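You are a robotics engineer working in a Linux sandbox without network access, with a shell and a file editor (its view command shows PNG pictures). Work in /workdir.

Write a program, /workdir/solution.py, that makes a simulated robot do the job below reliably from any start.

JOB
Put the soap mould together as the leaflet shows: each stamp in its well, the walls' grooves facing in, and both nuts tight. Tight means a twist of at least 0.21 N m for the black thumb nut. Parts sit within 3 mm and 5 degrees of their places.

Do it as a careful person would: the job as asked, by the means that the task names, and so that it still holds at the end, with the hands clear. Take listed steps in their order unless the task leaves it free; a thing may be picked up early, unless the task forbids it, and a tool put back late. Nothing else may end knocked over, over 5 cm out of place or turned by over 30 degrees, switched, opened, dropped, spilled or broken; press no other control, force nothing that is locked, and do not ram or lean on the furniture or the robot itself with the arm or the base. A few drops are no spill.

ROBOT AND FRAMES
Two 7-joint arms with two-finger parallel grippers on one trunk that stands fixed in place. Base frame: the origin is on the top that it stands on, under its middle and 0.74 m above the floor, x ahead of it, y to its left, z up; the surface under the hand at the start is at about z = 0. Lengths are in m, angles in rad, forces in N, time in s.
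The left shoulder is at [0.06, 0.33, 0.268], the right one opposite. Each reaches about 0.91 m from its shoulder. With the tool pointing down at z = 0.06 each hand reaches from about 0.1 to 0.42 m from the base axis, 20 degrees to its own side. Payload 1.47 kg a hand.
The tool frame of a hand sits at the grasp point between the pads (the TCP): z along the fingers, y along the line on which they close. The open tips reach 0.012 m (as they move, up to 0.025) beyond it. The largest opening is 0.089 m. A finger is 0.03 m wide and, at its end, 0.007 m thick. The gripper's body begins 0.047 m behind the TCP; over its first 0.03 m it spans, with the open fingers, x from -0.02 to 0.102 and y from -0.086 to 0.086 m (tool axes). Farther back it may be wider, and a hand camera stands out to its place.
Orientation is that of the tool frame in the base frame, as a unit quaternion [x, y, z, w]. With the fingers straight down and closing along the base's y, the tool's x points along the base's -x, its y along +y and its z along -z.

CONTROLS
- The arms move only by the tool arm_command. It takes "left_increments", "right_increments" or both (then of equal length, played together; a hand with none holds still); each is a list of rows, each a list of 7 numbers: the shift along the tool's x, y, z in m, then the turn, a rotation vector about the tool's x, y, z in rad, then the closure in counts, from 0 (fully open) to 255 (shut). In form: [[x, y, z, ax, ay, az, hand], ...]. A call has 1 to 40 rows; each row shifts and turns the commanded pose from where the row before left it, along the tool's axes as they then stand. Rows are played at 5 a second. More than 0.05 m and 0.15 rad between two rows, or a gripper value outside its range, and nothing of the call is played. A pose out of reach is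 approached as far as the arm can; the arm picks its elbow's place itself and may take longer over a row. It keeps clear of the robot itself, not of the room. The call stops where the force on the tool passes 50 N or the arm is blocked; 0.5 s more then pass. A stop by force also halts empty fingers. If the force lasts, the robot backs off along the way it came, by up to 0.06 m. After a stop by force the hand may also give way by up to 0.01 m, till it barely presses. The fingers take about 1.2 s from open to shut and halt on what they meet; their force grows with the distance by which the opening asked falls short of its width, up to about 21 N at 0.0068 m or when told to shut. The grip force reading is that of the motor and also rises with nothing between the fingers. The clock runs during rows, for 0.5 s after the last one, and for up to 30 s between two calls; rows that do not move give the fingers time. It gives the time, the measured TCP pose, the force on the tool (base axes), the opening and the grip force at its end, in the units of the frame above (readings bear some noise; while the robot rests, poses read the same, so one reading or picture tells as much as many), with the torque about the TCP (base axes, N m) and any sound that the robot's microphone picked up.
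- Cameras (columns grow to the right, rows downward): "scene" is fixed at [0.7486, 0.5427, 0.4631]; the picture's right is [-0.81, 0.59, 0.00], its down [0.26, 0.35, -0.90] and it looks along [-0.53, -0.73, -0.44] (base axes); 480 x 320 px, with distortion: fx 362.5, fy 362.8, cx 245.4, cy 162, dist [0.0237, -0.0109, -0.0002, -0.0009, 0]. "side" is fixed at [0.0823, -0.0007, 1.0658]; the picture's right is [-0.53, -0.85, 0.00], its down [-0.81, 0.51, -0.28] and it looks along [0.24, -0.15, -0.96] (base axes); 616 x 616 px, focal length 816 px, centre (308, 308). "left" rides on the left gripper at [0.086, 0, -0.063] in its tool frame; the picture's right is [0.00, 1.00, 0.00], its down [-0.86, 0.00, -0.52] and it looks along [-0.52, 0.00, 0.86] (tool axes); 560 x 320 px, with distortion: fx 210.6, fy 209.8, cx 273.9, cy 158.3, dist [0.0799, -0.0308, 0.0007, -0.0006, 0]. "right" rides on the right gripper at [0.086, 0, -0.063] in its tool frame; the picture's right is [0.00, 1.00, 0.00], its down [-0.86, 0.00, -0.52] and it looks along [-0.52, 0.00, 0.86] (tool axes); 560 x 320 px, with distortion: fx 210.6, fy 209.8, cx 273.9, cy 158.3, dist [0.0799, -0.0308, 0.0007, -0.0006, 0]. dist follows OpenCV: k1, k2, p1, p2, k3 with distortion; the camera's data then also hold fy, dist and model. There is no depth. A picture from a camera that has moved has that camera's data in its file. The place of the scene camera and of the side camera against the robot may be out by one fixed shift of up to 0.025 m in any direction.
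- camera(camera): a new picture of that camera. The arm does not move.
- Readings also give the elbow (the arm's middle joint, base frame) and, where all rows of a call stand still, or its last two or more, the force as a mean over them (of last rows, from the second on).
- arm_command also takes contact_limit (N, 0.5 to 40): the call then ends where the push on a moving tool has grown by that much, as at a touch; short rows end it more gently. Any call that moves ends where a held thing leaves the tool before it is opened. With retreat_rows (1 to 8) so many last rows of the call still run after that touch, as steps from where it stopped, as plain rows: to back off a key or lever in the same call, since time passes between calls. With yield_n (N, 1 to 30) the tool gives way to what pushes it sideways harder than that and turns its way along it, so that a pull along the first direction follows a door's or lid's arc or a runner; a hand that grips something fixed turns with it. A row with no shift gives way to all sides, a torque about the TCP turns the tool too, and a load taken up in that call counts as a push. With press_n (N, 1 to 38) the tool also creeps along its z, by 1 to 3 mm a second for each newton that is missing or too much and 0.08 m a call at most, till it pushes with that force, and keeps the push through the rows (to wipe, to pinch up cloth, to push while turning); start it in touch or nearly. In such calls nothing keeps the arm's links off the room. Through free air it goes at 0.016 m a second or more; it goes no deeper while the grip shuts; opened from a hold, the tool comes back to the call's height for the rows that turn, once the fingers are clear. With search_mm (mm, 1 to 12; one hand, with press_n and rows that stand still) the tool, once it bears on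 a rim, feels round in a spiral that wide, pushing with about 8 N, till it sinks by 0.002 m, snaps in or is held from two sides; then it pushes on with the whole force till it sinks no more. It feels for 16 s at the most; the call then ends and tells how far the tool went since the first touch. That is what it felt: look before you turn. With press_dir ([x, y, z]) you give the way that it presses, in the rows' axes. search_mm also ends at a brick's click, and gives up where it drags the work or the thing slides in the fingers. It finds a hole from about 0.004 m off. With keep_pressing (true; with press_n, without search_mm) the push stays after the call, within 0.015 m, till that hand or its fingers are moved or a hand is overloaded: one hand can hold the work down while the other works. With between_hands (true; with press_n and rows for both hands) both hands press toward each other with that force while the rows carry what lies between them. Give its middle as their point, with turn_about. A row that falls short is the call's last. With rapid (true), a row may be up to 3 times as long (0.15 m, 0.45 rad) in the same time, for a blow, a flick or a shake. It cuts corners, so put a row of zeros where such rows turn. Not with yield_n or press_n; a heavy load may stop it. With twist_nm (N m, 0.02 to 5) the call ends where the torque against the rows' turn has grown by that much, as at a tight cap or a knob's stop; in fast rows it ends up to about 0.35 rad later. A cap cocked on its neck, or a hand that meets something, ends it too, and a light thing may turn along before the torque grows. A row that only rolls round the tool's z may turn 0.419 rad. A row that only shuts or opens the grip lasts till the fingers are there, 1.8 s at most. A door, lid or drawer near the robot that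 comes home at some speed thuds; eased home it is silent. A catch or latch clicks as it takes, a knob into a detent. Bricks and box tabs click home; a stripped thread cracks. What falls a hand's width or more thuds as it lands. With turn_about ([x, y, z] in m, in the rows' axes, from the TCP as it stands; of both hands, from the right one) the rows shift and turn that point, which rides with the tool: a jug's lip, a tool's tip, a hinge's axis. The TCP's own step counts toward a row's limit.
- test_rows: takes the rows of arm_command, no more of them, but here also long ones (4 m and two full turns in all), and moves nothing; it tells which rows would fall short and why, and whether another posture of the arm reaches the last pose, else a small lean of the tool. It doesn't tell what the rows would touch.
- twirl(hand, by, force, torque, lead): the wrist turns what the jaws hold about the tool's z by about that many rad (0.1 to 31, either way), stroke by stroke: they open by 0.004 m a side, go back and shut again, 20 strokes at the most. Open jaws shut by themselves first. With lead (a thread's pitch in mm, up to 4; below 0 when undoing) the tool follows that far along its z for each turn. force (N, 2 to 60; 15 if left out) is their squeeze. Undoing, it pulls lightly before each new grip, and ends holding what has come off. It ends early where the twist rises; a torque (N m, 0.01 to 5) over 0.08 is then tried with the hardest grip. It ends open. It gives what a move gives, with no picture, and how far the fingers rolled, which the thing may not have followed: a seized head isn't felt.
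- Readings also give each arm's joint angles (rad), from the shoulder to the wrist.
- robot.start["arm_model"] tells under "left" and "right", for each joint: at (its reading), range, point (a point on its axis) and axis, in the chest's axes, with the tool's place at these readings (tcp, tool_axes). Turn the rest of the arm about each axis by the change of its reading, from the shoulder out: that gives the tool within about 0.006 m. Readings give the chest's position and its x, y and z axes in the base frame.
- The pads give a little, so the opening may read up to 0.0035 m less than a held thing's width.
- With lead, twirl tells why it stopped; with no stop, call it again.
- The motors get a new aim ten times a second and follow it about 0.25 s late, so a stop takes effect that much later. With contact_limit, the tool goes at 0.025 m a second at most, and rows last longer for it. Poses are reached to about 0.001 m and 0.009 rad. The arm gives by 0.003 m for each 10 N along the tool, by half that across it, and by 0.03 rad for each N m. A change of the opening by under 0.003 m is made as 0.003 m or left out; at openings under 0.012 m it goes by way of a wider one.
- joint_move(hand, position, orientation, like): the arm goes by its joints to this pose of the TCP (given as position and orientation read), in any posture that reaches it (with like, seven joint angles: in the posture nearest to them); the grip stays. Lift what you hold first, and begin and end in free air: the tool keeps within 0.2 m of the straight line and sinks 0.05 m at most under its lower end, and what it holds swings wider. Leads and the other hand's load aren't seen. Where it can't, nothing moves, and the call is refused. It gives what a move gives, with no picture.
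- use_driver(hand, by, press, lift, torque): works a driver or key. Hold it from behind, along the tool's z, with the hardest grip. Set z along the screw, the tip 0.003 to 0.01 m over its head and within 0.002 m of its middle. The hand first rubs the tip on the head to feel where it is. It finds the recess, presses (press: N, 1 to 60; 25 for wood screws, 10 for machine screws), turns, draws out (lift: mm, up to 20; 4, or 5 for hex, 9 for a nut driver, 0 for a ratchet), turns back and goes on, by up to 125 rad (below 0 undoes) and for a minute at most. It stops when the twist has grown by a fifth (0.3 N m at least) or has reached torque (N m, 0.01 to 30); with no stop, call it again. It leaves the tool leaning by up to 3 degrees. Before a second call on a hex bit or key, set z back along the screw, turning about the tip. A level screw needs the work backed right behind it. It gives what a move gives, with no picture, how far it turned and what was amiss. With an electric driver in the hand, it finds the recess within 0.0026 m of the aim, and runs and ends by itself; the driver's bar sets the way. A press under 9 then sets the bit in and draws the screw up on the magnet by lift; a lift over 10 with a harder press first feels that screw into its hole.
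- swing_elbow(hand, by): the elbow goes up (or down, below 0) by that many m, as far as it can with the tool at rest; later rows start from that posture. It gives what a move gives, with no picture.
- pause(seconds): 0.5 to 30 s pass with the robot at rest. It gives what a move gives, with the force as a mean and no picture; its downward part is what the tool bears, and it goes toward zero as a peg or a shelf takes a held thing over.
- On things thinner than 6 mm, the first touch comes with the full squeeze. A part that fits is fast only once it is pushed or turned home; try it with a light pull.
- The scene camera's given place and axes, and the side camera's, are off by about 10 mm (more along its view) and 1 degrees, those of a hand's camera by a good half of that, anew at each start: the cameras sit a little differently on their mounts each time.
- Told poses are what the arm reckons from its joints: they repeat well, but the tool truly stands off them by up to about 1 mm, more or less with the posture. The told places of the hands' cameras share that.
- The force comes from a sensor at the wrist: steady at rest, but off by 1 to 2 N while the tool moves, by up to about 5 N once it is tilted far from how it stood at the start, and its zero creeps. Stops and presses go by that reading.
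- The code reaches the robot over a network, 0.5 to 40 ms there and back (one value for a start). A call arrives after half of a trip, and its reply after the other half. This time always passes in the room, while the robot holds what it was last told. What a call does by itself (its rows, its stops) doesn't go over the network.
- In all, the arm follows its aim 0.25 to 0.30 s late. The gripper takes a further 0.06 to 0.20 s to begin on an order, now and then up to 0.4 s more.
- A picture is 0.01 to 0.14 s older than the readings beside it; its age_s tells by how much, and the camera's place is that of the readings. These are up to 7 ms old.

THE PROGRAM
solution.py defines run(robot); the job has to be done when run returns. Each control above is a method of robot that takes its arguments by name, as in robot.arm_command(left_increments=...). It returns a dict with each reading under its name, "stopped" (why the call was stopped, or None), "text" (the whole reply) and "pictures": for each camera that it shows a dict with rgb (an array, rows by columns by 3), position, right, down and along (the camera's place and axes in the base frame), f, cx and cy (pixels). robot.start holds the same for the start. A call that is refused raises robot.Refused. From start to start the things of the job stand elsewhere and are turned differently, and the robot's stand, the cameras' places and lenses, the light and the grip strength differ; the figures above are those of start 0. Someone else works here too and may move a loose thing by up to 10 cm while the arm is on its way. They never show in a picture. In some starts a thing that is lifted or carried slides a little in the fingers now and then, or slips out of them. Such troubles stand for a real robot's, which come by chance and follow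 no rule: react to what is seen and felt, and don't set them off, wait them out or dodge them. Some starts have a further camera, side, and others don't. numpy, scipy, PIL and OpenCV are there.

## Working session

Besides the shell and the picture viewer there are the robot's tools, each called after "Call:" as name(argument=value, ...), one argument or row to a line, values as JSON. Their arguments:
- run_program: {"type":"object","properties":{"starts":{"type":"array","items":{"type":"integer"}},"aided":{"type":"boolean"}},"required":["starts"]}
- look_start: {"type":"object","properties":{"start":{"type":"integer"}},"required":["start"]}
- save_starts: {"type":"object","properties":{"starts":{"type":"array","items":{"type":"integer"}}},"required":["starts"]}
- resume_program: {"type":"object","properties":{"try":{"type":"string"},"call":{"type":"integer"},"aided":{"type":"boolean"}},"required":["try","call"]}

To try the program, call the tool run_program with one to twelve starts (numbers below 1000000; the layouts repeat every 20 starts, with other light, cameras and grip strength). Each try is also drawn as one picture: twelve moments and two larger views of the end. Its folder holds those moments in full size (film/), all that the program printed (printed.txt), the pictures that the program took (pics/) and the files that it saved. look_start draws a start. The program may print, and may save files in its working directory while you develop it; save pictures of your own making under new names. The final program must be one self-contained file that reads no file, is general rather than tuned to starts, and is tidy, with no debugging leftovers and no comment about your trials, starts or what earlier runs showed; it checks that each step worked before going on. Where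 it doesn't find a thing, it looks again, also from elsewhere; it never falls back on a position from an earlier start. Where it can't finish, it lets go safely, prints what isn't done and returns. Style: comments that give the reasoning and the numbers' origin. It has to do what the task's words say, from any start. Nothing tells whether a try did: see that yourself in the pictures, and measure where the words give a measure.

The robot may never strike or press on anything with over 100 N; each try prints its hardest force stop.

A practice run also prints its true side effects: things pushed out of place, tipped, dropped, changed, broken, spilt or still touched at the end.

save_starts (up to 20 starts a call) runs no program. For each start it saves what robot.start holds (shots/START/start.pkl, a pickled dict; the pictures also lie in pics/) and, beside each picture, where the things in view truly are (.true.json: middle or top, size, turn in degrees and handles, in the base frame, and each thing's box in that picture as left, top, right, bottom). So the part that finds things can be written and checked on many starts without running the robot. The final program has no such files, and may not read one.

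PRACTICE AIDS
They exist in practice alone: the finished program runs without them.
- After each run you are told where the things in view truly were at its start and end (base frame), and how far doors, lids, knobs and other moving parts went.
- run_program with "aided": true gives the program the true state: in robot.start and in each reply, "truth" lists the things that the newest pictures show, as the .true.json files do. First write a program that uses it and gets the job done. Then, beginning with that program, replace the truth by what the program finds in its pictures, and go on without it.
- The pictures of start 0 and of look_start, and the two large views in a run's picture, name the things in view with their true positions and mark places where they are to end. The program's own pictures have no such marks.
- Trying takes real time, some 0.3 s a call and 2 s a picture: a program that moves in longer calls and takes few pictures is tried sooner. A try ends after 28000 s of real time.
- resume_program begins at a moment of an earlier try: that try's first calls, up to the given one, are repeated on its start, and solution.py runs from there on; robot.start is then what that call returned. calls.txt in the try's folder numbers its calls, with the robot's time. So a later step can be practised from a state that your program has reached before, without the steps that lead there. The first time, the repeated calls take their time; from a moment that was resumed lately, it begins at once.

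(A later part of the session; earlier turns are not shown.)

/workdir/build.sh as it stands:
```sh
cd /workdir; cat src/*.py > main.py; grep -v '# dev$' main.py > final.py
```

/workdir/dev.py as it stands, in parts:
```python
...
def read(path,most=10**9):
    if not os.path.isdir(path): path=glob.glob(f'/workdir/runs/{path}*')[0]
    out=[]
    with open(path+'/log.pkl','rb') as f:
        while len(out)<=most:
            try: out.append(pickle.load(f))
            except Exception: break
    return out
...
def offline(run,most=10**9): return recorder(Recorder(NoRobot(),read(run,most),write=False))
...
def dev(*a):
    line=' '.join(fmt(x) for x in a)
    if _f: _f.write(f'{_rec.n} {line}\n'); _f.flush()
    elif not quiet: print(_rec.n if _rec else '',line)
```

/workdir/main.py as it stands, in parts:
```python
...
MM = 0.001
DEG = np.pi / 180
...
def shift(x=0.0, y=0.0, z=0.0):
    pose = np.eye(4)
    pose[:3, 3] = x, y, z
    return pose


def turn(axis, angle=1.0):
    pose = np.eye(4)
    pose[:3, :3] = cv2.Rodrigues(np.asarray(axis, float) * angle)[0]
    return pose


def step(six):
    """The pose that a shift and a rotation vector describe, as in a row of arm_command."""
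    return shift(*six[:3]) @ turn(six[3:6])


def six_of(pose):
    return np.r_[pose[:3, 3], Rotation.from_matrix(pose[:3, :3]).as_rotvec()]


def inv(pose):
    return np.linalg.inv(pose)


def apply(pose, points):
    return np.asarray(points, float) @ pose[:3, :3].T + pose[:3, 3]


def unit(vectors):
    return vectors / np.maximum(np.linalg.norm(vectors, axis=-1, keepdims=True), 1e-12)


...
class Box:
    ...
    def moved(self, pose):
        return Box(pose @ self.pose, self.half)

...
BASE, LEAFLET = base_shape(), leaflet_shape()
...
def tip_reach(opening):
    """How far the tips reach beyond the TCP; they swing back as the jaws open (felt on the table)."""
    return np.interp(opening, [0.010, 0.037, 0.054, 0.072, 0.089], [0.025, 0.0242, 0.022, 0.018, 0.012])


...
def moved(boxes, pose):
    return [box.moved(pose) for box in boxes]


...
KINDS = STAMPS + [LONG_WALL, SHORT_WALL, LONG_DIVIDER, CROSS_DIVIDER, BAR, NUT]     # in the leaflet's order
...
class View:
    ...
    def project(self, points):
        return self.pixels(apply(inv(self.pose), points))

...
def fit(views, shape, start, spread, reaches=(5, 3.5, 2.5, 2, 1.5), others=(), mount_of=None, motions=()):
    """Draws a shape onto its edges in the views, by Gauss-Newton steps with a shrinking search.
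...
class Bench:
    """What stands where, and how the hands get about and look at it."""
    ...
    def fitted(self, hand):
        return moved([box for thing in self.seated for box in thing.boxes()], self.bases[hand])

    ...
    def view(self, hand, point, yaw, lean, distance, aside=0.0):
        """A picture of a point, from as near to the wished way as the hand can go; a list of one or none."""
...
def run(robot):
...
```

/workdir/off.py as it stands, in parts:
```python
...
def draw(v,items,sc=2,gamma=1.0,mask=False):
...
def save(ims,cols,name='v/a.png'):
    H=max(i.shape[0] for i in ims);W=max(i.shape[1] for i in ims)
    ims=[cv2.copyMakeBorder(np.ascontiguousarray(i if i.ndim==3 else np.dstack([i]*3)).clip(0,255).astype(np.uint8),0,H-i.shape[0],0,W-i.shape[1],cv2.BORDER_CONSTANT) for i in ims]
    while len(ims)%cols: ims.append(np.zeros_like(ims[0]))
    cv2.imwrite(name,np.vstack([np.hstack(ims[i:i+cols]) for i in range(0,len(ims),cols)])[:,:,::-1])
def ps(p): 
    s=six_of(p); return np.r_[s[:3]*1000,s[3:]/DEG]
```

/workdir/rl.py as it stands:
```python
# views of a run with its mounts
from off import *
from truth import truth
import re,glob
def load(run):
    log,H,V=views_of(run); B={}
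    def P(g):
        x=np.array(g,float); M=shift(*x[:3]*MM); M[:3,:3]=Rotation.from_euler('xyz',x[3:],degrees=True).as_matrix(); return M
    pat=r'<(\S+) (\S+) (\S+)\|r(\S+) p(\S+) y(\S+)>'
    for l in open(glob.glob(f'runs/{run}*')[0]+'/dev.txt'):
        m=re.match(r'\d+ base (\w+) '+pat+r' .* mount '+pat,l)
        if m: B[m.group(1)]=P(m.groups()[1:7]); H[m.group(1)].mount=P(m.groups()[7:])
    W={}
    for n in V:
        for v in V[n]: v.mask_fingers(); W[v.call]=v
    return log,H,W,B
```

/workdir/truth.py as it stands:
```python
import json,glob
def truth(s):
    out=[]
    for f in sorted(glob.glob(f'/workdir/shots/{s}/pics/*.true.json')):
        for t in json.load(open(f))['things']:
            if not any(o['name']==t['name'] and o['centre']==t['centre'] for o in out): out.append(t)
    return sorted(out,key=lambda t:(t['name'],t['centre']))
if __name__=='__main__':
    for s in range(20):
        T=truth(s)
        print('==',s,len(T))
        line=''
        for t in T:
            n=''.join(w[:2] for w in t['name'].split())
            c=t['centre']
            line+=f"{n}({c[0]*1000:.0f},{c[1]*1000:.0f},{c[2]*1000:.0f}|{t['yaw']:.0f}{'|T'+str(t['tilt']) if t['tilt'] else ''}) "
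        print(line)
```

```bash
cd /workdir && python - <<'E'
import dev,collections
log=dev.read('019_start0')
c=collections.Counter(); t=collections.Counter(); last=0
for n,k,r in log:
    c[n,len(r.get('pictures') or {})]+=1
    if 't' in r: t[n]+=r['t']-last; last=r['t']
print(c); print(t)
print(log[820][2]['text'] if log[820][0]!='camera' else log[819][2]['text'])
print(log[817][2]['text'])
print(log[429][2]['text'])
E
ls runs/019_start0/pics | grep -c png; ls runs/019_start0/pics | sed -n 1,12p
```

```text
Counter({('arm_command', 0): 527, ('camera', 1): 218, ('joint_move', 0): 139, ('twirl', 0): 48, ('test_rows', 0): 19, ('start', 4): 1})
Counter({'arm_command': 927.4000000000013, 'twirl': 393.9999999999985, 'joint_move': 344.9000000000001, 'start': 0.0})
t: 1292.2
left_position: [0.2703, 0.4402, 0.3603]
left_orientation: [1.0, 0.0, 0.0, 0.001]
left_ft_force: [-0.6, -0.2, -0.1]
left_mean force: [-0.42, -0.09, -0.13]
left_wrist_torque: [0.03, -0.09, 0.0]
left_opening: 0.0889
left_finger_force: 0.1
left_joint angles: [-0.489, -0.808, 0.003, 2.316, 0.003, 1.634, -0.487]
left_elbow: [-0.0949, 0.247, 0.5079]
right_position: [0.3621, -0.023, 0.1855]
right_orientation: [0.99, 0.144, -0.001, 0.0]
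right_ft_force: [0.4, -0.6, -0.2]
right_mean force: [0.24, -0.54, -0.13]
right_wrist_torque: [0.07, 0.06, 0.03]
right_opening: 0.0452
right_finger_force: 0.1
right_joint angles: [0.412, -0.086, 0.374, 2.257, 0.038, 0.965, 0.476]
right_elbow: [0.0739, -0.3029, 0.5641]
right joints allow a turn about the tool's z of: [2.618, -3.491]
chest position: [-0.0001, 0.0001, 0.268]
chest axes: [[1.0, 0.0, 0.0], [0.0, 1.0, 0.0], [0.0, 0.0, 1.0]]
t: 1288.9
left_position: [0.2703, 0.4402, 0.3603]
left_orientation: [1.0, 0.0, 0.0, 0.001]
left_ft_force: [-0.3, 0.0, -0.1]
left_mean force: [-0.42, -0.12, -0.09]
left_wrist_torque: [0.0, -0.04, 0.0]
left_opening: 0.0889
left_finger_force: 0.1
left_joint angles: [-0.489, -0.808, 0.003, 2.316, 0.003, 1.634, -0.487]
left_elbow: [-0.0949, 0.247, 0.5079]
right_position: [0.3619, -0.0237, 0.1158]
right_orientation: [0.99, 0.144, -0.001, 0.0]
right_ft_force: [0.1, 0.0, -0.1]
right_mean force: [0.32, -0.29, -0.23]
right_wrist_torque: [-0.01, 0.01, 0.02]
right_opening: 0.0456
right_finger_force: 0.0
right_joint angles: [0.415, 0.04, 0.379, 2.349, -0.021, 0.756, 0.52]
right_elbow: [0.1069, -0.288, 0.559]
chest position: [-0.0001, 0.0001, 0.268]
chest axes: [[1.0, 0.0, 0.0], [0.0, 1.0, 0.0], [0.0, 0.0, 1.0]]
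fingers rolled: 1.065
strokes: 3
stopped: the twist at the wrist rose to the torque asked for
t: 554.0
left_position: [0.2906, 0.1495, 0.1716]
left_orientation: [0.708, 0.707, 0.001, 0.0]
left_ft_force: [0.0, -0.1, -0.6]
left_wrist_torque: [0.01, 0.01, 0.02]
left_opening: 0.0
left_finger_force: 17.4
left_joint angles: [0.621, -0.56, 0.044, 2.719, 0.024, 0.983, 2.213]
left_elbow: [-0.032, 0.393, 0.5441]
right_position: [0.2694, -0.44, 0.3602]
right_orientation: [1.0, -0.002, 0.001, 0.0]
right_ft_force: [0.7, 0.2, 0.0]
right_wrist_torque: [-0.03, 0.1, 0.01]
right_opening: 0.0445
right_finger_force: 0.0
right_joint angles: [-0.492, -0.812, 0.005, 2.32, 0.003, 1.634, -0.483]
right_elbow: [-0.096, -0.2461, 0.5079]
left joints allow a turn about the tool's z of: [6.283, -1.571]
chest position: [-0.0001, 0.0001, 0.268]
chest axes: [[1.0, 0.0, 0.0], [0.0, 1.0, 0.0], [0.0, 0.0, 1.0]]
stopped in row 3 (left hand): the held thing left the tool; the commanded pose is now the measured one
222
000_left.json
000_left.png
000_right.json
000_right.png
000_scene.json
000_scene.png
000_side.json
000_side.png
008_left.json
008_left.png
012_left.json
012_left.png
```

```bash
cd /workdir && cat > prof.py <<'E'
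import sys,cProfile,pstats,resource,time
import dev, main
dev.quiet=True
r=dev.offline(sys.argv[1])
print('log MB',resource.getrusage(0).ru_maxrss/1024)
p=cProfile.Profile(); p.enable()
try: main.run(r)
except dev.End: print('end at',r.n)
p.disable()
print('peak MB',resource.getrusage(0).ru_maxrss/1024,'cpu',time.process_time())
pstats.Stats(p).sort_stats('cumtime').print_stats(38)
E
sh build.sh; export OMP_NUM_THREADS=1 OPENBLAS_NUM_THREADS=1; cmp main.py solution.py; time python prof.py 019_start0 | cut -c1-130 | grep -v '^$'
```

```text
main.py solution.py differ: byte 21961, line 469
log MB 205.48828125
Trying again: the pine stamp does not sit right.
Trying again: the long wall slipped out of the fingers.
Trying again: the short wall slipped out of the fingers.
The mould is together and both nuts are tight.
peak MB 1578.2734375 cpu 92.087132366
         36199313 function calls (36176960 primitive calls) in 91.965 seconds
   Ordered by: cumulative time
   List reduced from 437 to 38 due to restriction <38>
   ncalls  tottime  percall  cumtime  percall filename:lineno(function)
        1    0.000    0.000   91.965   91.965 /workdir/main.py:1735(run)
        1    0.000    0.000   91.954   91.954 /workdir/main.py:1710(assemble)
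       19    0.001    0.000   53.979    2.841 /workdir/main.py:1695(fit_part)
     3372    3.205    0.001   38.667    0.011 /workdir/main.py:469(fit)
        1    0.007    0.007   37.973   37.973 /workdir/main.py:1266(get_bearings)
        7    0.001    0.000   37.805    5.401 /workdir/main.py:1327(take_stock)
       15    0.001    0.000   37.800    2.520 /workdir/main.py:719(find)
       19    0.001    0.000   35.627    1.875 /workdir/main.py:1665(fetch)
       15    0.015    0.001   28.377    1.892 /workdir/main.py:684(outlines)
    23981    1.813    0.000   26.281    0.001 /workdir/main.py:443(edge_terms)
      472    0.062    0.000   19.476    0.041 /workdir/main.py:647(examine)
       65    3.282    0.050   18.457    0.284 /workdir/main.py:512(__init__)
       17    0.001    0.000   17.186    1.011 /workdir/main.py:1517(seat)
       35    0.005    0.000   15.940    0.455 /workdir/main.py:674(plan)
       61    0.001    0.000   15.298    0.251 /workdir/main.py:1507(follow_slide)
       80    0.038    0.000   15.293    0.191 /workdir/main.py:800(slide_of)
       19    0.008    0.000   14.325    0.754 /workdir/main.py:1121(direct_way)
     1361    0.093    0.000   14.038    0.010 /workdir/main.py:1094(hold)
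   614302   12.741    0.000   12.741    0.000 {method 'reduce' of 'numpy.ufunc' objects}
       19    0.003    0.000   12.117    0.638 /workdir/main.py:1374(locate)
     2333    0.031    0.000   12.038    0.005 /workdir/main.py:883(posture)
       57    0.006    0.000   11.709    0.205 /workdir/main.py:1355(measure)
       19    0.006    0.000   11.188    0.589 /workdir/main.py:1534(insert)
       75    1.989    0.027   10.870    0.145 /workdir/main.py:530(match)
     5574    0.913    0.000   10.653    0.002 /workdir/main.py:861(solve)
    23906    3.017    0.000    9.067    0.000 /workdir/main.py:417(edge_offsets)
     1061    0.048    0.000    8.879    0.008 /workdir/main.py:517(<genexpr>)
       19    0.004    0.000    8.860    0.466 /workdir/main.py:1447(pick)
      996    0.124    0.000    8.831    0.009 /workdir/main.py:411(from_above)
     5063    7.973    0.002    7.973    0.002 {built-in method scipy.fft._pocketfft.pypocketfft.c2c}
   101998    6.349    0.000    7.167    0.000 /workdir/main.py:380(pixels)
    43371    2.843    0.000    6.797    0.000 /workdir/main.py:850(links)
   101534    0.079    0.000    6.381    0.000 {method 'sum' of 'numpy.ndarray' objects}
      110    0.001    0.000    6.080    0.055 /workdir/main.py:737(<genexpr>)
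real	1m32.570s
user	1m28.890s
sys	0m3.301s
```

```bash
cd /workdir && cat > t10.py <<'E'
from rl import *
import main, dev
dev.quiet=True
# collect the arguments of sight_base by replay
rec=[]
old=Bench.sight_base
def spy(self,view):
    hand=view.hand
    screens = self.fitted(hand) + (moved(hand.load.kind.shape.boxes, view.tool @ hand.load.pose) if hand.load else [])
    known=self.bases[hand]
    out=[]
    for reaches in ((5,3.5,2.5,2,1.5),(2.5,2,1.5),(1.5,1.5)):
        f=fit([view],BASE,known,[2 * MM, 2 * MM, 0.1 * MM, 0.02 * DEG, 0.02 * DEG, 0.5 * DEG],reaches,others=screens)
        o=ps(inv(known)@f.pose); out.append('%5.1f %5.1f %5.2f s%.2f'%(o[0],o[1],o[5],f.support))
    for d in (shift(0.003),shift(0,0.003),shift(0.02,0.01)):
        f=fit([view],BASE,known@d,[2 * MM, 2 * MM, 0.1 * MM, 0.02 * DEG, 0.02 * DEG, 0.5 * DEG],(2.5,2,1.5),others=screens)
        o=ps(inv(known)@f.pose); out.append('%5.1f %5.1f s%.2f'%(o[0],o[1],f.support))
    print(r.n,hand.load.kind.name[:9],' | '.join(out))
    return old(self,view)
Bench.sight_base=spy
r=dev.offline('019_start0')
try: main.run(r)
except dev.End: pass
E
export OMP_NUM_THREADS=1 OPENBLAS_NUM_THREADS=1; python t10.py
```

```text
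104 lavender   -0.1  -0.2 -0.01 s0.69 |  -0.1  -0.2 -0.01 s0.69 |  -0.1  -0.2 -0.01 s0.69 |   3.3  -0.2 s0.46 |  -0.0   2.7 s0.35 |  19.6   9.5 s0.20
138 lavender   -0.4   0.0  0.04 s0.72 |  -0.4   0.0  0.04 s0.72 |  -0.4   0.0  0.03 s0.72 |   3.5  -0.0 s0.46 |  -0.4   3.6 s0.34 |  19.8   9.6 s0.19
174 pine stam  -0.0  -0.0  0.06 s0.66 |  -0.0  -0.0  0.06 s0.66 |  -0.0  -0.0  0.05 s0.66 |   0.4  -0.0 s0.60 |  -0.0   1.6 s0.45 |  19.2  10.0 s0.20
Trying again: the pine stamp does not sit right.
213 pine stam  -0.3  -0.1  0.07 s0.66 |  -0.3  -0.1  0.07 s0.66 |  -0.3  -0.1  0.06 s0.67 |   3.3   0.0 s0.45 |  -0.2   2.0 s0.32 |  20.0   9.6 s0.20
246 pine stam  -0.2  -0.2  0.04 s0.71 |  -0.2  -0.2  0.05 s0.71 |  -0.2  -0.1  0.05 s0.71 |   1.2  -0.1 s0.47 |  -0.2   3.0 s0.45 |  19.9   9.7 s0.27
279 honey sta  -0.2  -0.3  0.03 s0.70 |  -0.1  -0.3  0.03 s0.70 |  -0.1  -0.3  0.02 s0.70 |   0.6  -0.3 s0.67 |   0.1   3.5 s0.31 |  20.6  10.3 s0.24
304 honey sta   0.2  -0.4  0.01 s0.71 |   0.2  -0.4  0.01 s0.72 |   0.2  -0.4  0.01 s0.72 |   0.7  -0.4 s0.70 |   0.5   3.5 s0.33 |  19.3   9.8 s0.20
330 honey sta   0.0  -0.1 -0.01 s0.72 |   0.0  -0.1 -0.01 s0.72 |   0.0  -0.1 -0.01 s0.72 |   0.5  -0.2 s0.69 |   0.3   3.5 s0.32 |  19.9  10.0 s0.20
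364 honey sta   0.1   0.4 -0.05 s0.68 |   0.1   0.4 -0.04 s0.68 |   0.1   0.3 -0.04 s0.68 |   1.2   0.4 s0.49 |   0.1   1.5 s0.50 |  20.6   8.5 s0.33
398 long wall   0.3   0.0 -0.01 s0.79 |   0.3   0.0 -0.01 s0.79 |   0.3   0.0  0.01 s0.79 |   0.5   0.0 s0.80 |  -0.1   0.5 s0.55 |  19.9  10.3 s0.25
Trying again: the long wall slipped out of the fingers.
452 long wall   0.4  -0.2  0.00 s0.72 |   0.4  -0.2 -0.00 s0.72 |   0.3  -0.2  0.01 s0.72 |   0.8  -0.2 s0.72 |   0.2   1.7 s0.54 |  20.5   9.8 s0.30
Trying again: the short wall slipped out of the fingers.
522 short wal  -0.0   1.5  0.05 s0.67 |  -0.0  -0.0  0.04 s0.75 |   0.0  -0.1  0.02 s0.74 |   0.3  -0.0 s0.71 |  -0.0   1.5 s0.67 |  19.9  10.3 s0.29
562 short wal   0.2  -0.0  0.04 s0.78 |   0.2  -0.0  0.04 s0.78 |   0.2  -0.0  0.04 s0.79 |   3.0  -0.0 s0.60 |   0.1   2.3 s0.35 |  20.3   9.3 s0.28
596 long divi   0.6  -0.6 -0.08 s0.66 |   0.6  -0.5 -0.02 s0.65 |   0.2  -0.2  0.07 s0.64 |   0.8  -0.6 s0.68 |   0.4   1.3 s0.56 |  19.7  10.6 s0.29
635 cross div  -0.1  -0.1  0.01 s0.80 |  -0.0  -0.1  0.01 s0.80 |  -0.1  -0.1  0.02 s0.80 |   3.4  -0.1 s0.52 |  -0.1   4.1 s0.61 |  18.6   9.7 s0.32
681 cross div   0.2   0.0  0.06 s0.81 |   0.2   0.0  0.06 s0.82 |   0.2   0.0  0.05 s0.81 |   0.2   0.0 s0.81 |   0.2   4.0 s0.67 |  20.0  11.0 s0.35
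720 clamp bar   0.1  -0.2 -0.07 s0.64 |   0.1  -0.2 -0.07 s0.65 |   0.1  -0.1 -0.07 s0.64 |   2.3  -0.2 s0.49 |  -0.1   3.4 s0.43 |  20.1   9.7 s0.22
760 thumb nut  -0.1   0.1 -0.02 s0.72 |  -0.1   0.1 -0.01 s0.72 |  -0.1   0.1 -0.02 s0.72 |   3.8   0.1 s0.50 |  -0.1   3.2 s0.41 |  19.0  10.7 s0.25
889 thumb nut   0.4  -0.5  0.13 s0.83 |   0.4  -0.5  0.13 s0.83 |   0.4  -0.5  0.13 s0.83 |   4.0  -0.5 s0.61 |   0.4   4.3 s0.71 |  19.7   9.0 s0.25
The mould is together and both nuts are tight.
```

```bash
cd /workdir && cat > t8.py <<'E'
from rl import *
import pickle
D=pickle.load(open('v/inhand.pkl','rb')); R={}
K={k.name:k for k in KINDS}
def slide(kind,pose,width,view):
    to=inv(pose); down=to[:3,:3]@unit(-view.tool[2,:3]*[1,0,1]); axis=to[:3,1]
    pad=apply(to,[0,0,tip_reach(width)-8*MM])
    sink=np.r_[down,0,0,0]; swing=np.r_[np.cross(pad,axis),axis]
    start=view.tool@pose; out=[]
    for cands,mot in (([(0,0)],[]),([(s,0) for s in (2,4,6,8,10)],[1.5*MM*sink]),([(s,a) for s in (-2,1,4,7) for a in (-12,-9,-6,-3,3,6,9,12)],[1.5*MM*sink,2*DEG*swing])):
        res=[]
        for s,a in cands:
            st=start@shift(*pad)@turn(axis,a*DEG)@shift(*-pad)@step(sink*s*MM)
            f=fit([view],kind.shape,st,[SP*MM]*3+[0.1*DEG]*3,(4,3,2,1.5),motions=mot)
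            d=six_of(inv(start)@f.pose); ang=d[3:]@axis
            res.append((f.support,((d-ang*swing)@sink)/MM,ang/DEG,f.count,(d-ang*swing)[:3]@np.cross(down,axis)/MM))
        if not out: c0=res[0][3]
        out.append(max(res,key=lambda r:r[0]*min(r[3]/c0/0.8,1)))
        if kind.round and mot: break
    return out
import sys; SP=float(sys.argv[1])
for run,n,name,pose,far in D:
    if not far: continue
    if run not in R: R[run]=load(run)
    v=R[run][2][n]; res=slide(K[name],pose,v.opening,v)
    print(run[4:],n,name[:9].ljust(9),' | '.join('%.2f s%4.1f w%5.1f x%4.1f'%(r[0],r[1],r[2],r[4]) for r in res))
E
export OMP_NUM_THREADS=1 OPENBLAS_NUM_THREADS=1; python t8.py 0.2
```

```text
start0 104 lavender  0.49 s-0.1 w  0.0 x 0.1 | 0.49 s-0.1 w  0.0 x 0.1
start0 106 lavender  0.50 s 0.1 w -0.0 x-0.0 | 0.51 s 0.2 w -0.0 x 0.0
start0 138 lavender  0.39 s-0.1 w -0.0 x 0.1 | 0.35 s 0.2 w  0.0 x 0.1
start0 140 lavender  0.43 s 0.0 w  0.0 x 0.0 | 0.43 s11.1 w  0.0 x-0.0
start0 145 lavender  0.51 s 0.1 w -0.0 x-0.1 | 0.46 s 0.6 w -0.0 x 0.0
start0 174 pine stam 0.36 s 0.2 w  0.0 x-0.1 | 0.43 s11.5 w -0.0 x-0.0
start0 176 pine stam 0.42 s 0.2 w  0.0 x-0.2 | 0.42 s 0.5 w -0.0 x 0.0
start0 213 pine stam 0.33 s-0.2 w -0.0 x 0.1 | 0.47 s11.8 w  0.0 x-0.0
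start0 215 pine stam 0.42 s-0.1 w  0.0 x 0.1 | 0.42 s-0.1 w  0.0 x 0.1
start0 246 pine stam 0.45 s-0.1 w  0.0 x 0.2 | 0.49 s12.2 w -0.0 x-0.1
start0 248 pine stam 0.56 s-0.1 w  0.0 x 0.2 | 0.56 s-0.1 w  0.0 x 0.2
start0 279 honey sta 0.22 s-0.2 w  0.0 x 0.3 | 0.46 s12.7 w -0.0 x-0.1
start0 281 honey sta 0.37 s 0.0 w  0.0 x 0.1 | 0.45 s13.4 w  0.0 x-0.1
start0 286 honey sta 0.27 s-0.1 w  0.0 x 0.1 | 0.43 s 3.2 w -0.0 x 0.0
start0 289 honey sta 0.42 s 0.1 w  0.0 x-0.1 | 0.44 s 0.6 w  0.0 x 0.0
start0 292 honey sta 0.38 s 0.1 w  0.0 x 0.0 | 0.39 s 3.2 w -0.0 x-0.0
start0 295 honey sta 0.41 s 0.1 w  0.0 x-0.1 | 0.44 s 0.6 w  0.0 x 0.0
start0 297 honey sta 0.43 s 0.1 w  0.0 x 0.0 | 0.42 s 3.0 w -0.0 x-0.0
start0 299 honey sta 0.45 s 0.1 w  0.0 x 0.0 | 0.41 s 9.8 w  0.0 x 0.0
start0 304 honey sta 0.39 s 0.3 w  0.0 x-0.2 | 0.46 s11.9 w  0.0 x-0.0
start0 306 honey sta 0.45 s-0.1 w  0.0 x 0.2 | 0.37 s 2.5 w  0.0 x 0.0
start0 311 honey sta 0.48 s 0.0 w  0.0 x 0.1 | 0.42 s 0.3 w  0.0 x 0.0
start0 315 honey sta 0.31 s 0.0 w  0.0 x 0.0 | 0.44 s 2.6 w -0.0 x-0.0
start0 318 honey sta 0.34 s 0.1 w  0.0 x-0.1 | 0.38 s 1.1 w -0.0 x-0.0
start0 321 honey sta 0.34 s 0.1 w  0.0 x-0.0 | 0.38 s11.0 w -0.0 x-0.1
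start0 323 honey sta 0.45 s 0.1 w  0.0 x-0.0 | 0.44 s 2.5 w -0.0 x-0.0
start0 325 honey sta 0.44 s-0.1 w  0.0 x 0.1 | 0.40 s 2.1 w  0.0 x 0.1
start0 330 honey sta 0.39 s 0.3 w  0.0 x-0.2 | 0.46 s 0.8 w -0.0 x 0.0
start0 332 honey sta 0.41 s-0.0 w  0.0 x 0.1 | 0.36 s 2.7 w -0.0 x 0.0
start0 364 honey sta 0.21 s-0.2 w  0.0 x 0.3 | 0.44 s12.5 w -0.0 x-0.0
start0 366 honey sta 0.31 s-0.2 w  0.0 x 0.2 | 0.42 s 1.3 w  0.0 x 0.0
start0 398 long wall 0.80 s-0.1 w  0.0 x-0.1 | 0.80 s-0.1 w  0.0 x-0.1 | 0.81 s-0.2 w  0.0 x-0.1
start0 400 long wall 0.75 s-0.1 w -0.0 x-0.1 | 0.76 s-0.1 w  0.0 x-0.1 | 0.77 s-0.2 w  0.1 x-0.1
start0 452 long wall 0.78 s-0.0 w  0.0 x 0.1 | 0.77 s-0.0 w  0.0 x 0.1 | 0.71 s-0.3 w  0.4 x 0.0
start0 454 long wall 0.61 s-0.1 w  0.0 x-0.1 | 0.64 s-0.4 w  0.0 x-0.1 | 0.67 s-3.3 w  1.1 x 0.1
start0 459 long wall 0.69 s-0.1 w  0.0 x 0.1 | 0.69 s-0.1 w -0.0 x 0.1 | 0.70 s-0.3 w -0.3 x 0.1
start0 462 long wall 0.64 s-0.0 w  0.0 x 0.1 | 0.65 s 0.6 w  0.0 x 0.1 | 0.74 s-1.4 w  0.9 x-0.1
start0 465 long wall 0.38 s-0.0 w -0.0 x 0.0 | 0.41 s 5.2 w -0.0 x-0.0 | 0.72 s-1.2 w -8.6 x-0.5
start0 468 long wall 0.38 s-0.0 w -0.0 x-0.1 | 0.42 s 3.8 w  0.0 x 0.1 | 0.72 s-1.7 w-12.8 x-0.4
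start0 471 long wall 0.31 s 0.0 w -0.0 x-0.1 | 0.39 s 2.5 w  0.0 x 0.1 | 0.76 s-2.2 w-14.2 x-0.4
start0 522 short wal 0.72 s-0.0 w  0.0 x 0.2 | 0.72 s 0.4 w  0.0 x 0.2 | 0.78 s-1.2 w -0.1 x-0.1
start0 524 short wal 0.75 s-0.0 w  0.0 x 0.2 | 0.74 s 0.3 w  0.0 x 0.2 | 0.79 s 0.1 w  0.5 x 0.1
start0 530 short wal 0.39 s-0.0 w  0.0 x 0.1 | 0.50 s 5.3 w -0.0 x 0.0 | 0.70 s-2.2 w  9.1 x 0.4
start0 562 short wal 0.73 s 0.0 w  0.0 x 0.1 | 0.73 s 0.2 w  0.0 x 0.1 | 0.73 s 0.1 w  0.0 x 0.1
start0 564 short wal 0.73 s 0.0 w  0.0 x 0.0 | 0.74 s 0.2 w  0.0 x 0.1 | 0.74 s 0.1 w  0.1 x 0.1
start0 596 long divi 0.57 s-0.0 w -0.0 x-0.0 | 0.66 s 3.7 w  0.0 x 0.0 | 0.69 s 6.7 w  4.6 x-0.3
start0 598 long divi 0.59 s-0.0 w -0.0 x 0.0 | 0.68 s 3.0 w  0.0 x-0.0 | 0.69 s 0.9 w -2.3 x 0.0
start0 635 cross div 0.75 s-0.0 w  0.0 x 0.0 | 0.83 s 2.5 w  0.0 x-0.0 | 0.85 s 1.2 w  3.3 x-0.1
start0 637 cross div 0.72 s-0.0 w  0.0 x 0.0 | 0.69 s 3.6 w  0.0 x 0.0 | 0.81 s-1.6 w -1.0 x-0.1
start0 642 cross div 0.57 s-0.0 w  0.0 x 0.0 | 0.58 s 6.8 w -0.0 x-0.0 | 0.73 s-2.1 w -1.5 x-0.1
start0 645 cross div 0.56 s-0.0 w  0.0 x 0.0 | 0.58 s 6.0 w -0.0 x-0.0 | 0.66 s-1.9 w -1.1 x-0.1
start0 648 cross div 0.63 s-0.0 w -0.0 x 0.0 | 0.64 s 8.0 w  0.0 x-0.0 | 0.75 s-2.1 w -1.1 x-0.1
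start0 651 cross div 0.57 s-0.0 w -0.0 x 0.0 | 0.59 s 9.6 w -0.0 x 0.0 | 0.74 s 1.0 w -5.6 x-0.0
start0 681 cross div 0.79 s-0.0 w  0.0 x 0.0 | 0.76 s 2.5 w -0.0 x-0.0 | 0.81 s 1.4 w  2.5 x-0.1
start0 683 cross div 0.78 s-0.0 w  0.0 x 0.0 | 0.77 s 0.2 w  0.0 x 0.0 | 0.75 s 0.5 w -2.2 x 0.0
start0 720 clamp bar 0.78 s 0.0 w  0.0 x 0.0 | 0.78 s 0.8 w  0.0 x 0.0 | 0.84 s 1.0 w  0.7 x 0.1
start0 722 clamp bar 0.73 s 0.0 w  0.0 x 0.0 | 0.74 s 0.6 w  0.0 x 0.0 | 0.79 s 0.9 w  0.7 x 0.1
start0 760 thumb nut 0.44 s 0.0 w  0.0 x 0.0 | 0.44 s 0.1 w  0.0 x 0.1
start0 762 thumb nut 0.44 s-0.0 w  0.0 x 0.0 | 0.45 s-0.1 w  0.0 x 0.0
start0 889 thumb nut 0.35 s 0.1 w  0.0 x-0.1 | 0.39 s 0.5 w -0.0 x 0.0
start0 891 thumb nut 0.38 s 0.1 w  0.0 x-0.1 | 0.38 s 0.3 w  0.0 x 0.0
start21 103 lavender  0.42 s-0.2 w  0.0 x 0.3 | 0.46 s-0.8 w  0.0 x 0.2
start21 105 lavender  0.37 s-0.1 w  0.0 x 0.1 | 0.35 s12.3 w -0.0 x-0.1
start21 110 lavender  0.28 s-0.1 w  0.0 x 0.1 | 0.32 s 1.1 w  0.0 x 0.0
start21 113 lavender  0.37 s-0.0 w -0.0 x-0.0 | 0.38 s 1.2 w  0.0 x-0.0
start21 116 lavender  0.27 s 0.1 w  0.0 x-0.0 | 0.33 s10.4 w -0.0 x-0.1
start21 119 lavender  0.27 s-0.1 w -0.0 x 0.1 | 0.36 s 3.0 w  0.0 x 0.0
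start21 122 lavender  0.25 s 0.1 w -0.0 x-0.1 | 0.36 s 1.8 w  0.0 x 0.0
start21 125 lavender  0.32 s 0.1 w  0.0 x-0.1 | 0.43 s 1.1 w  0.0 x 0.0
start21 130 lavender  0.28 s 0.1 w  0.0 x 0.0 | 0.41 s11.4 w -0.0 x-0.0
start21 132 lavender  0.31 s 0.0 w  0.0 x 0.0 | 0.38 s 0.9 w -0.0 x 0.0
start21 137 lavender  0.27 s 0.2 w  0.0 x-0.1 | 0.36 s 7.1 w  0.0 x-0.0
start21 140 lavender  0.19 s 0.2 w -0.0 x-0.2 | 0.44 s 1.5 w  0.0 x 0.0
start27 99 lavender  0.80 s-0.2 w  0.0 x 0.3 | 0.80 s-0.4 w  0.0 x 0.2
start27 101 lavender  0.73 s-0.2 w -0.0 x 0.2 | 0.74 s-0.3 w -0.0 x 0.1
start27 106 lavender  0.51 s-0.1 w  0.0 x 0.2 | 0.39 s 2.2 w -0.0 x-0.0
start27 109 lavender  0.53 s-0.1 w  0.0 x 0.1 | 0.43 s11.7 w -0.0 x-0.1
start27 112 lavender  0.53 s-0.2 w  0.0 x 0.2 | 0.45 s12.2 w -0.0 x-0.1
start27 115 lavender  0.51 s-0.2 w -0.0 x 0.2 | 0.41 s10.1 w  0.0 x 0.0
start27 144 lavender  0.30 s 0.1 w -0.0 x-0.2 | 0.78 s 3.8 w -0.0 x-0.0
start27 146 lavender  0.31 s 0.0 w -0.0 x 0.0 | 0.68 s 3.8 w -0.0 x-0.0
start27 150 lavender  0.25 s 0.0 w  0.0 x-0.0 | 0.72 s 4.2 w  0.0 x-0.1
start27 154 lavender  0.25 s-0.0 w -0.0 x-0.0 | 0.62 s 3.5 w  0.0 x 0.0
```

```bash
cd /workdir && cat > t9.py <<'E'
from rl import *
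import pickle
D=pickle.load(open('v/inhand.pkl','rb')); K={k.name:k for k in KINDS}
R={}; ims=[]; raw=[]
for run,n,name,pose,far in D:
    if (run,n) in (('019_start0',174),('019_start0',364),('019_start27',99),('019_start0',889)):
        if run not in R: R[run]=load(run)
        v=R[run][2][n]; c=v.project((v.tool@pose)[None,:3,3])[0]; x,y=((c-[45,45])*5).astype(int)
        ims.append(draw(v,[(K[name].shape,v.tool@pose)],5,0.7,True)[y:y+450,x:x+450])
        raw.append(draw(v,[],5,0.7)[y:y+450,x:x+450])
save(raw+ims,4)
E
python t9.py
```

```text
(no output)
```

View /workdir/v/a.png

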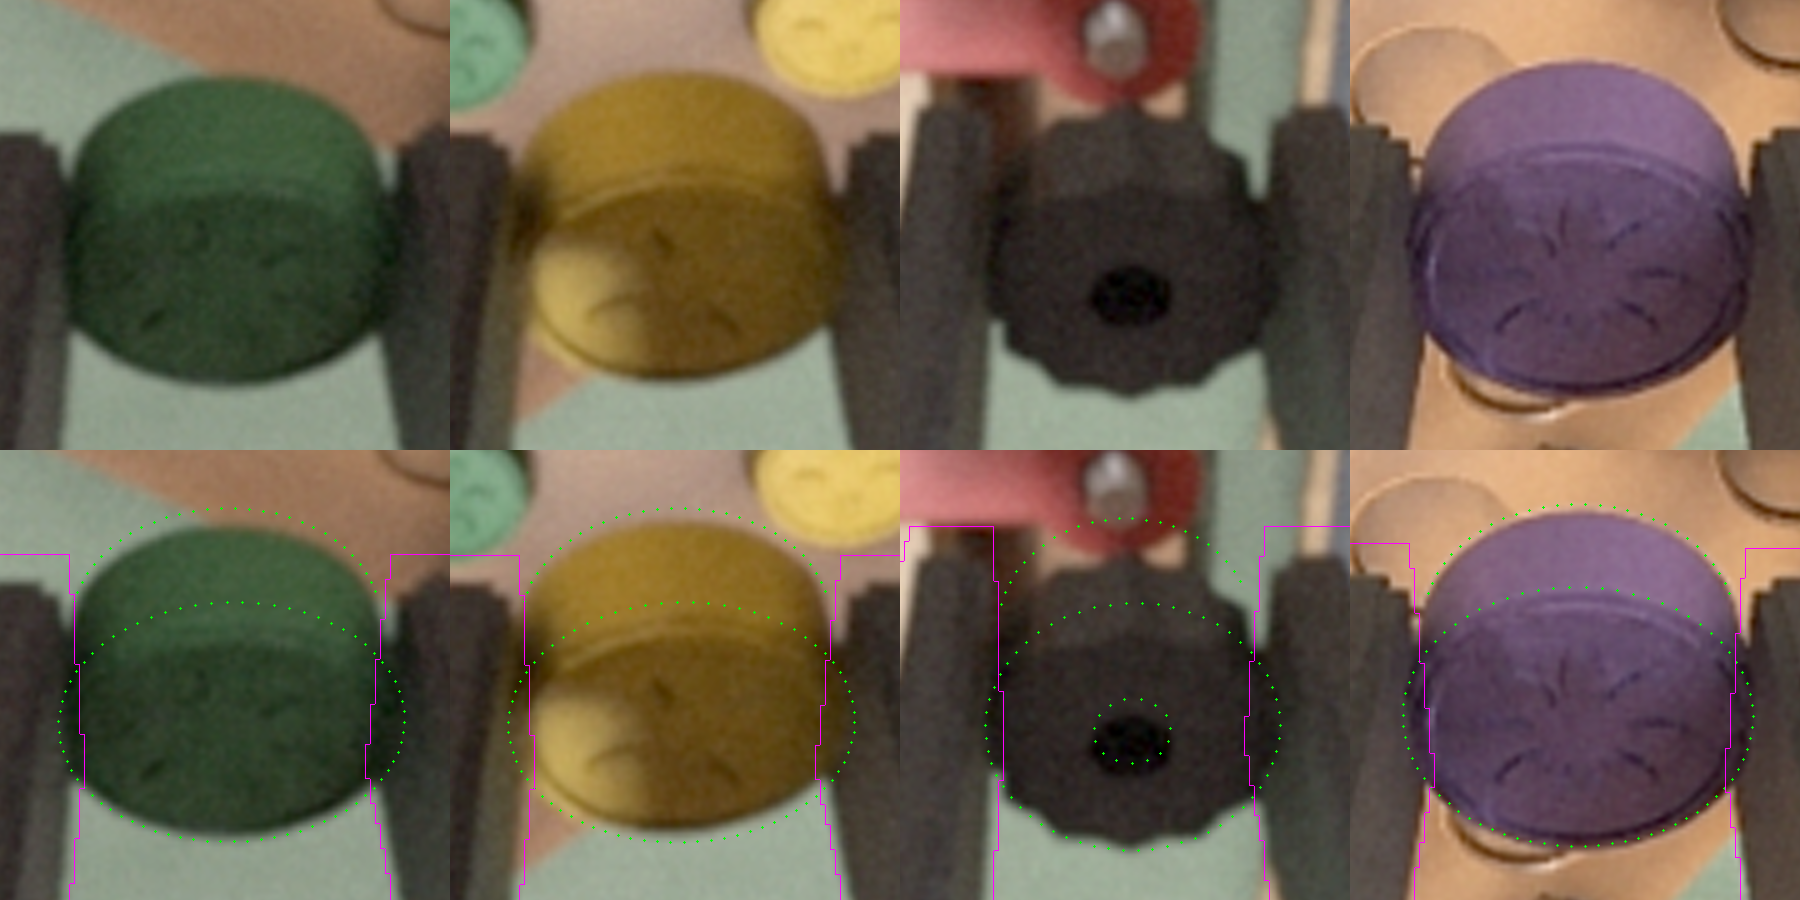

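```bash
cd /workdir && cat > t8.py <<'E'
from rl import *
import pickle
D=pickle.load(open('v/inhand.pkl','rb')); R={}
K={k.name:k for k in KINDS}
def slide(kind,pose,width,view):
    to=inv(pose); down=to[:3,:3]@unit(-view.tool[2,:3]*[1,0,1]); axis=to[:3,1]
    pad=apply(to,[0,0,tip_reach(width)-8*MM])
    sink=np.r_[down,0,0,0]; swing=np.r_[np.cross(pad,axis),axis]
    start=view.tool@pose; out=[]
    slack=np.r_[-unit(apply(inv(start),view.pose[:3,3]))*2.5 if kind.round else np.cross(down,axis)*0.8,0,0,0]*MM
    M=np.array([slack,1.5*MM*sink,2*DEG*swing])
    for cands,mot in (([(k,0,0) for k in (0,1,-1)],M[:1]),([(k,s,0) for k in (0,1,-1) for s in (-2,2,4,6,8)],M[:2]),([(0,s,a) for s in (-2,1,4,7) for a in (-12,-9,-6,-3,3,6,9,12)],M)):
        res=[]
        for k,s,a in cands:
            st=start@shift(*pad)@turn(axis,a*DEG)@shift(*-pad)@step(sink*s*MM+k*slack)
            f=fit([view],kind.shape,st,[SP*MM]*3+[0.1*DEG]*3,(4,3,2,1.5),motions=mot)
            d=six_of(inv(start)@f.pose); am=np.linalg.lstsq(M.T,d)[0]
            res.append((f.support,am[1]*1.5,am[2]*2,f.count,am[0]))
        if not out: c0=res[0][3]
        out.append(max(res,key=lambda r:r[0]*min(r[3]/c0/0.8,1)))
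        if kind.round and len(mot)>1: break
    return out
import sys; SP=float(sys.argv[1])
for run,n,name,pose,far in D:
    if not far: continue
    if run not in R: R[run]=load(run)
    v=R[run][2][n]; res=slide(K[name],pose,v.opening,v)
    if K[name].round and res[1][0]<res[0][0]+0.04: print('%.2f'%res[0][0],end=' '); continue
    print(run[4:],n,name[:9].ljust(9),' | '.join('%.2f s%4.1f w%5.1f x%4.1f'%(r[0],r[1],r[2],r[4]) for r in res))
E
export OMP_NUM_THREADS=1 OPENBLAS_NUM_THREADS=1; python t8.py 0.2
```

```text
0.69 0.53 0.70 0.46 0.51 start0 174 pine stam 0.55 s-0.3 w  0.0 x 1.9 | 0.59 s-0.6 w  0.0 x 2.4
0.55 start0 213 pine stam 0.35 s-0.5 w -0.0 x 1.0 | 0.58 s-2.6 w -0.0 x 0.0
start0 215 pine stam 0.57 s-0.5 w -0.0 x 1.3 | 0.65 s-0.8 w  0.0 x 1.7
0.73 0.70 start0 279 honey sta 0.54 s 0.1 w  0.0 x 2.4 | 0.63 s-2.2 w -0.0 x-0.9
0.52 0.52 0.49 0.47 0.52 0.51 0.51 0.61 0.58 0.62 0.50 0.46 0.51 0.47 start0 325 honey sta 0.46 s-0.3 w  0.0 x-0.2 | 0.51 s-2.9 w  0.0 x-0.9
0.55 start0 332 honey sta 0.52 s-0.3 w  0.0 x 1.0 | 0.56 s-2.3 w  0.0 x-1.2
0.62 0.60 start0 398 long wall 0.80 s-0.1 w  0.0 x-0.1 | 0.81 s-0.3 w  0.0 x-0.1 | 0.81 s-0.2 w  0.1 x-0.1
start0 400 long wall 0.76 s-0.1 w  0.0 x-0.1 | 0.77 s-0.4 w  0.0 x-0.2 | 0.78 s-0.3 w  0.1 x-0.2
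start0 452 long wall 0.79 s-0.0 w  0.0 x 0.1 | 0.78 s 0.0 w  0.0 x 0.2 | 0.67 s-0.9 w  0.4 x-1.0
start0 454 long wall 0.62 s-0.1 w  0.0 x-0.2 | 0.65 s-0.4 w  0.0 x-0.2 | 0.69 s-3.4 w  1.2 x-0.5
start0 459 long wall 0.69 s-0.1 w -0.0 x 0.1 | 0.69 s-0.1 w -0.0 x 0.1 | 0.70 s-0.2 w -0.5 x 0.3
start0 462 long wall 0.65 s-0.0 w -0.0 x 0.1 | 0.80 s-3.6 w -0.0 x 0.1 | 0.71 s 0.0 w -1.1 x 0.4
start0 465 long wall 0.44 s 0.0 w -0.0 x-1.2 | 0.53 s 5.6 w -0.0 x-1.1 | 0.73 s-1.3 w -8.5 x-0.7
start0 468 long wall 0.44 s 0.0 w  0.0 x-0.9 | 0.51 s 4.3 w -0.0 x-1.6 | 0.74 s-1.7 w-13.9 x-0.9
start0 471 long wall 0.42 s 0.0 w -0.0 x-0.9 | 0.47 s 2.8 w  0.0 x-1.7 | 0.83 s-1.6 w-15.6 x-1.1
start0 522 short wal 0.75 s 0.0 w  0.0 x 0.4 | 0.81 s 0.9 w  0.0 x 0.9 | 0.81 s 0.4 w  0.4 x 0.6
start0 524 short wal 0.77 s 0.1 w  0.0 x 0.4 | 0.82 s 0.8 w  0.0 x 0.9 | 0.82 s 0.5 w  0.3 x 0.6
start0 530 short wal 0.53 s-0.0 w -0.0 x 1.1 | 0.54 s-1.7 w -0.0 x 0.5 | 0.72 s-1.4 w  8.7 x 1.5
start0 562 short wal 0.73 s 0.0 w -0.0 x 0.1 | 0.74 s 0.4 w -0.0 x 0.4 | 0.74 s 0.5 w -0.2 x 0.6
start0 564 short wal 0.73 s 0.1 w  0.0 x 0.1 | 0.75 s 0.4 w -0.0 x 0.4 | 0.76 s 0.4 w -0.1 x 0.5
start0 596 long divi 0.64 s 0.0 w -0.0 x 1.1 | 0.75 s 4.4 w  0.0 x 0.9 | 0.73 s 3.7 w -0.9 x 1.0
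start0 598 long divi 0.68 s 0.0 w -0.0 x-2.2 | 0.76 s 4.6 w  0.0 x 1.4 | 0.75 s 3.3 w -0.8 x 0.9
start0 635 cross div 0.85 s-0.0 w  0.0 x 0.8 | 0.86 s-1.0 w -0.0 x 0.4 | 0.86 s 1.1 w  3.2 x-0.2
start0 637 cross div 0.83 s-0.0 w  0.0 x 1.0 | 0.82 s 0.1 w  0.0 x 0.8 | 0.83 s-2.0 w -1.1 x-0.5
start0 642 cross div 0.68 s-0.0 w -0.0 x 1.1 | 0.68 s-1.4 w -0.0 x 0.5 | 0.74 s-2.3 w -1.5 x-0.3
start0 645 cross div 0.65 s-0.0 w  0.0 x 0.8 | 0.66 s-1.6 w -0.0 x-0.2 | 0.67 s-2.2 w -1.2 x-0.4
start0 648 cross div 0.74 s-0.0 w  0.0 x 1.2 | 0.78 s-2.5 w -0.0 x-0.6 | 0.77 s 1.4 w -6.7 x-0.6
start0 651 cross div 0.70 s-0.0 w  0.0 x 1.3 | 0.71 s-1.9 w -0.0 x 0.1 | 0.74 s-2.0 w -8.4 x-1.1
start0 681 cross div 0.79 s 0.0 w -0.0 x 0.3 | 0.80 s-1.1 w -0.0 x-0.6 | 0.81 s 1.2 w  2.3 x-0.3
start0 683 cross div 0.79 s-0.0 w -0.0 x 0.1 | 0.79 s 0.5 w  0.0 x 0.6 | 0.77 s-1.5 w -1.3 x-0.6
start0 720 clamp bar 0.78 s 0.0 w  0.0 x-1.0 | 0.78 s 0.8 w  0.0 x 0.0 | 0.84 s 1.0 w  0.7 x 0.1
start0 722 clamp bar 0.75 s 0.0 w  0.0 x-1.0 | 0.73 s-0.6 w  0.0 x 1.0 | 0.78 s 0.9 w  0.7 x 0.1
0.48 0.44 start0 889 thumb nut 0.36 s 0.2 w -0.0 x-0.1 | 0.40 s 1.4 w  0.0 x-1.9
start0 891 thumb nut 0.40 s 0.1 w  0.0 x 0.4 | 0.44 s 1.1 w  0.0 x-1.4
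0.61 0.44 0.38 start21 113 lavender  0.38 s 0.1 w -0.0 x 0.5 | 0.43 s 1.3 w -0.0 x-0.7
start21 116 lavender  0.34 s 0.0 w -0.0 x 1.9 | 0.40 s 3.8 w -0.0 x-4.2
start21 119 lavender  0.27 s-0.2 w -0.0 x-0.2 | 0.50 s 4.6 w  0.0 x-2.4
start21 122 lavender  0.29 s 0.3 w  0.0 x 2.0 | 0.42 s 1.8 w  0.0 x 1.2
0.48 0.55 0.44 start21 137 lavender  0.32 s 0.2 w  0.0 x 1.2 | 0.40 s 3.4 w -0.0 x-3.0
start21 140 lavender  0.42 s 0.2 w  0.0 x 2.3 | 0.47 s 1.3 w  0.0 x 0.5
0.84 0.74 start27 106 lavender  0.53 s-0.5 w  0.0 x 0.5 | 0.60 s-0.8 w  0.0 x 0.9
start27 109 lavender  0.53 s-0.4 w -0.0 x 0.3 | 0.58 s-0.9 w -0.0 x 1.1
start27 112 lavender  0.57 s-0.5 w  0.0 x 0.5 | 0.62 s-0.9 w -0.0 x 0.9
0.51 start27 144 lavender  0.42 s 0.0 w  0.0 x-2.3 | 0.80 s 3.8 w -0.0 x 0.1
start27 146 lavender  0.44 s 0.3 w -0.0 x-3.2 | 0.68 s 3.8 w -0.0 x 0.1
start27 150 lavender  0.46 s 0.5 w -0.0 x-2.7 | 0.74 s 4.5 w  0.0 x-0.3
start27 154 lavender  0.51 s 0.3 w -0.0 x-2.6 | 0.63 s 3.4 w  0.0 x 0.3
```

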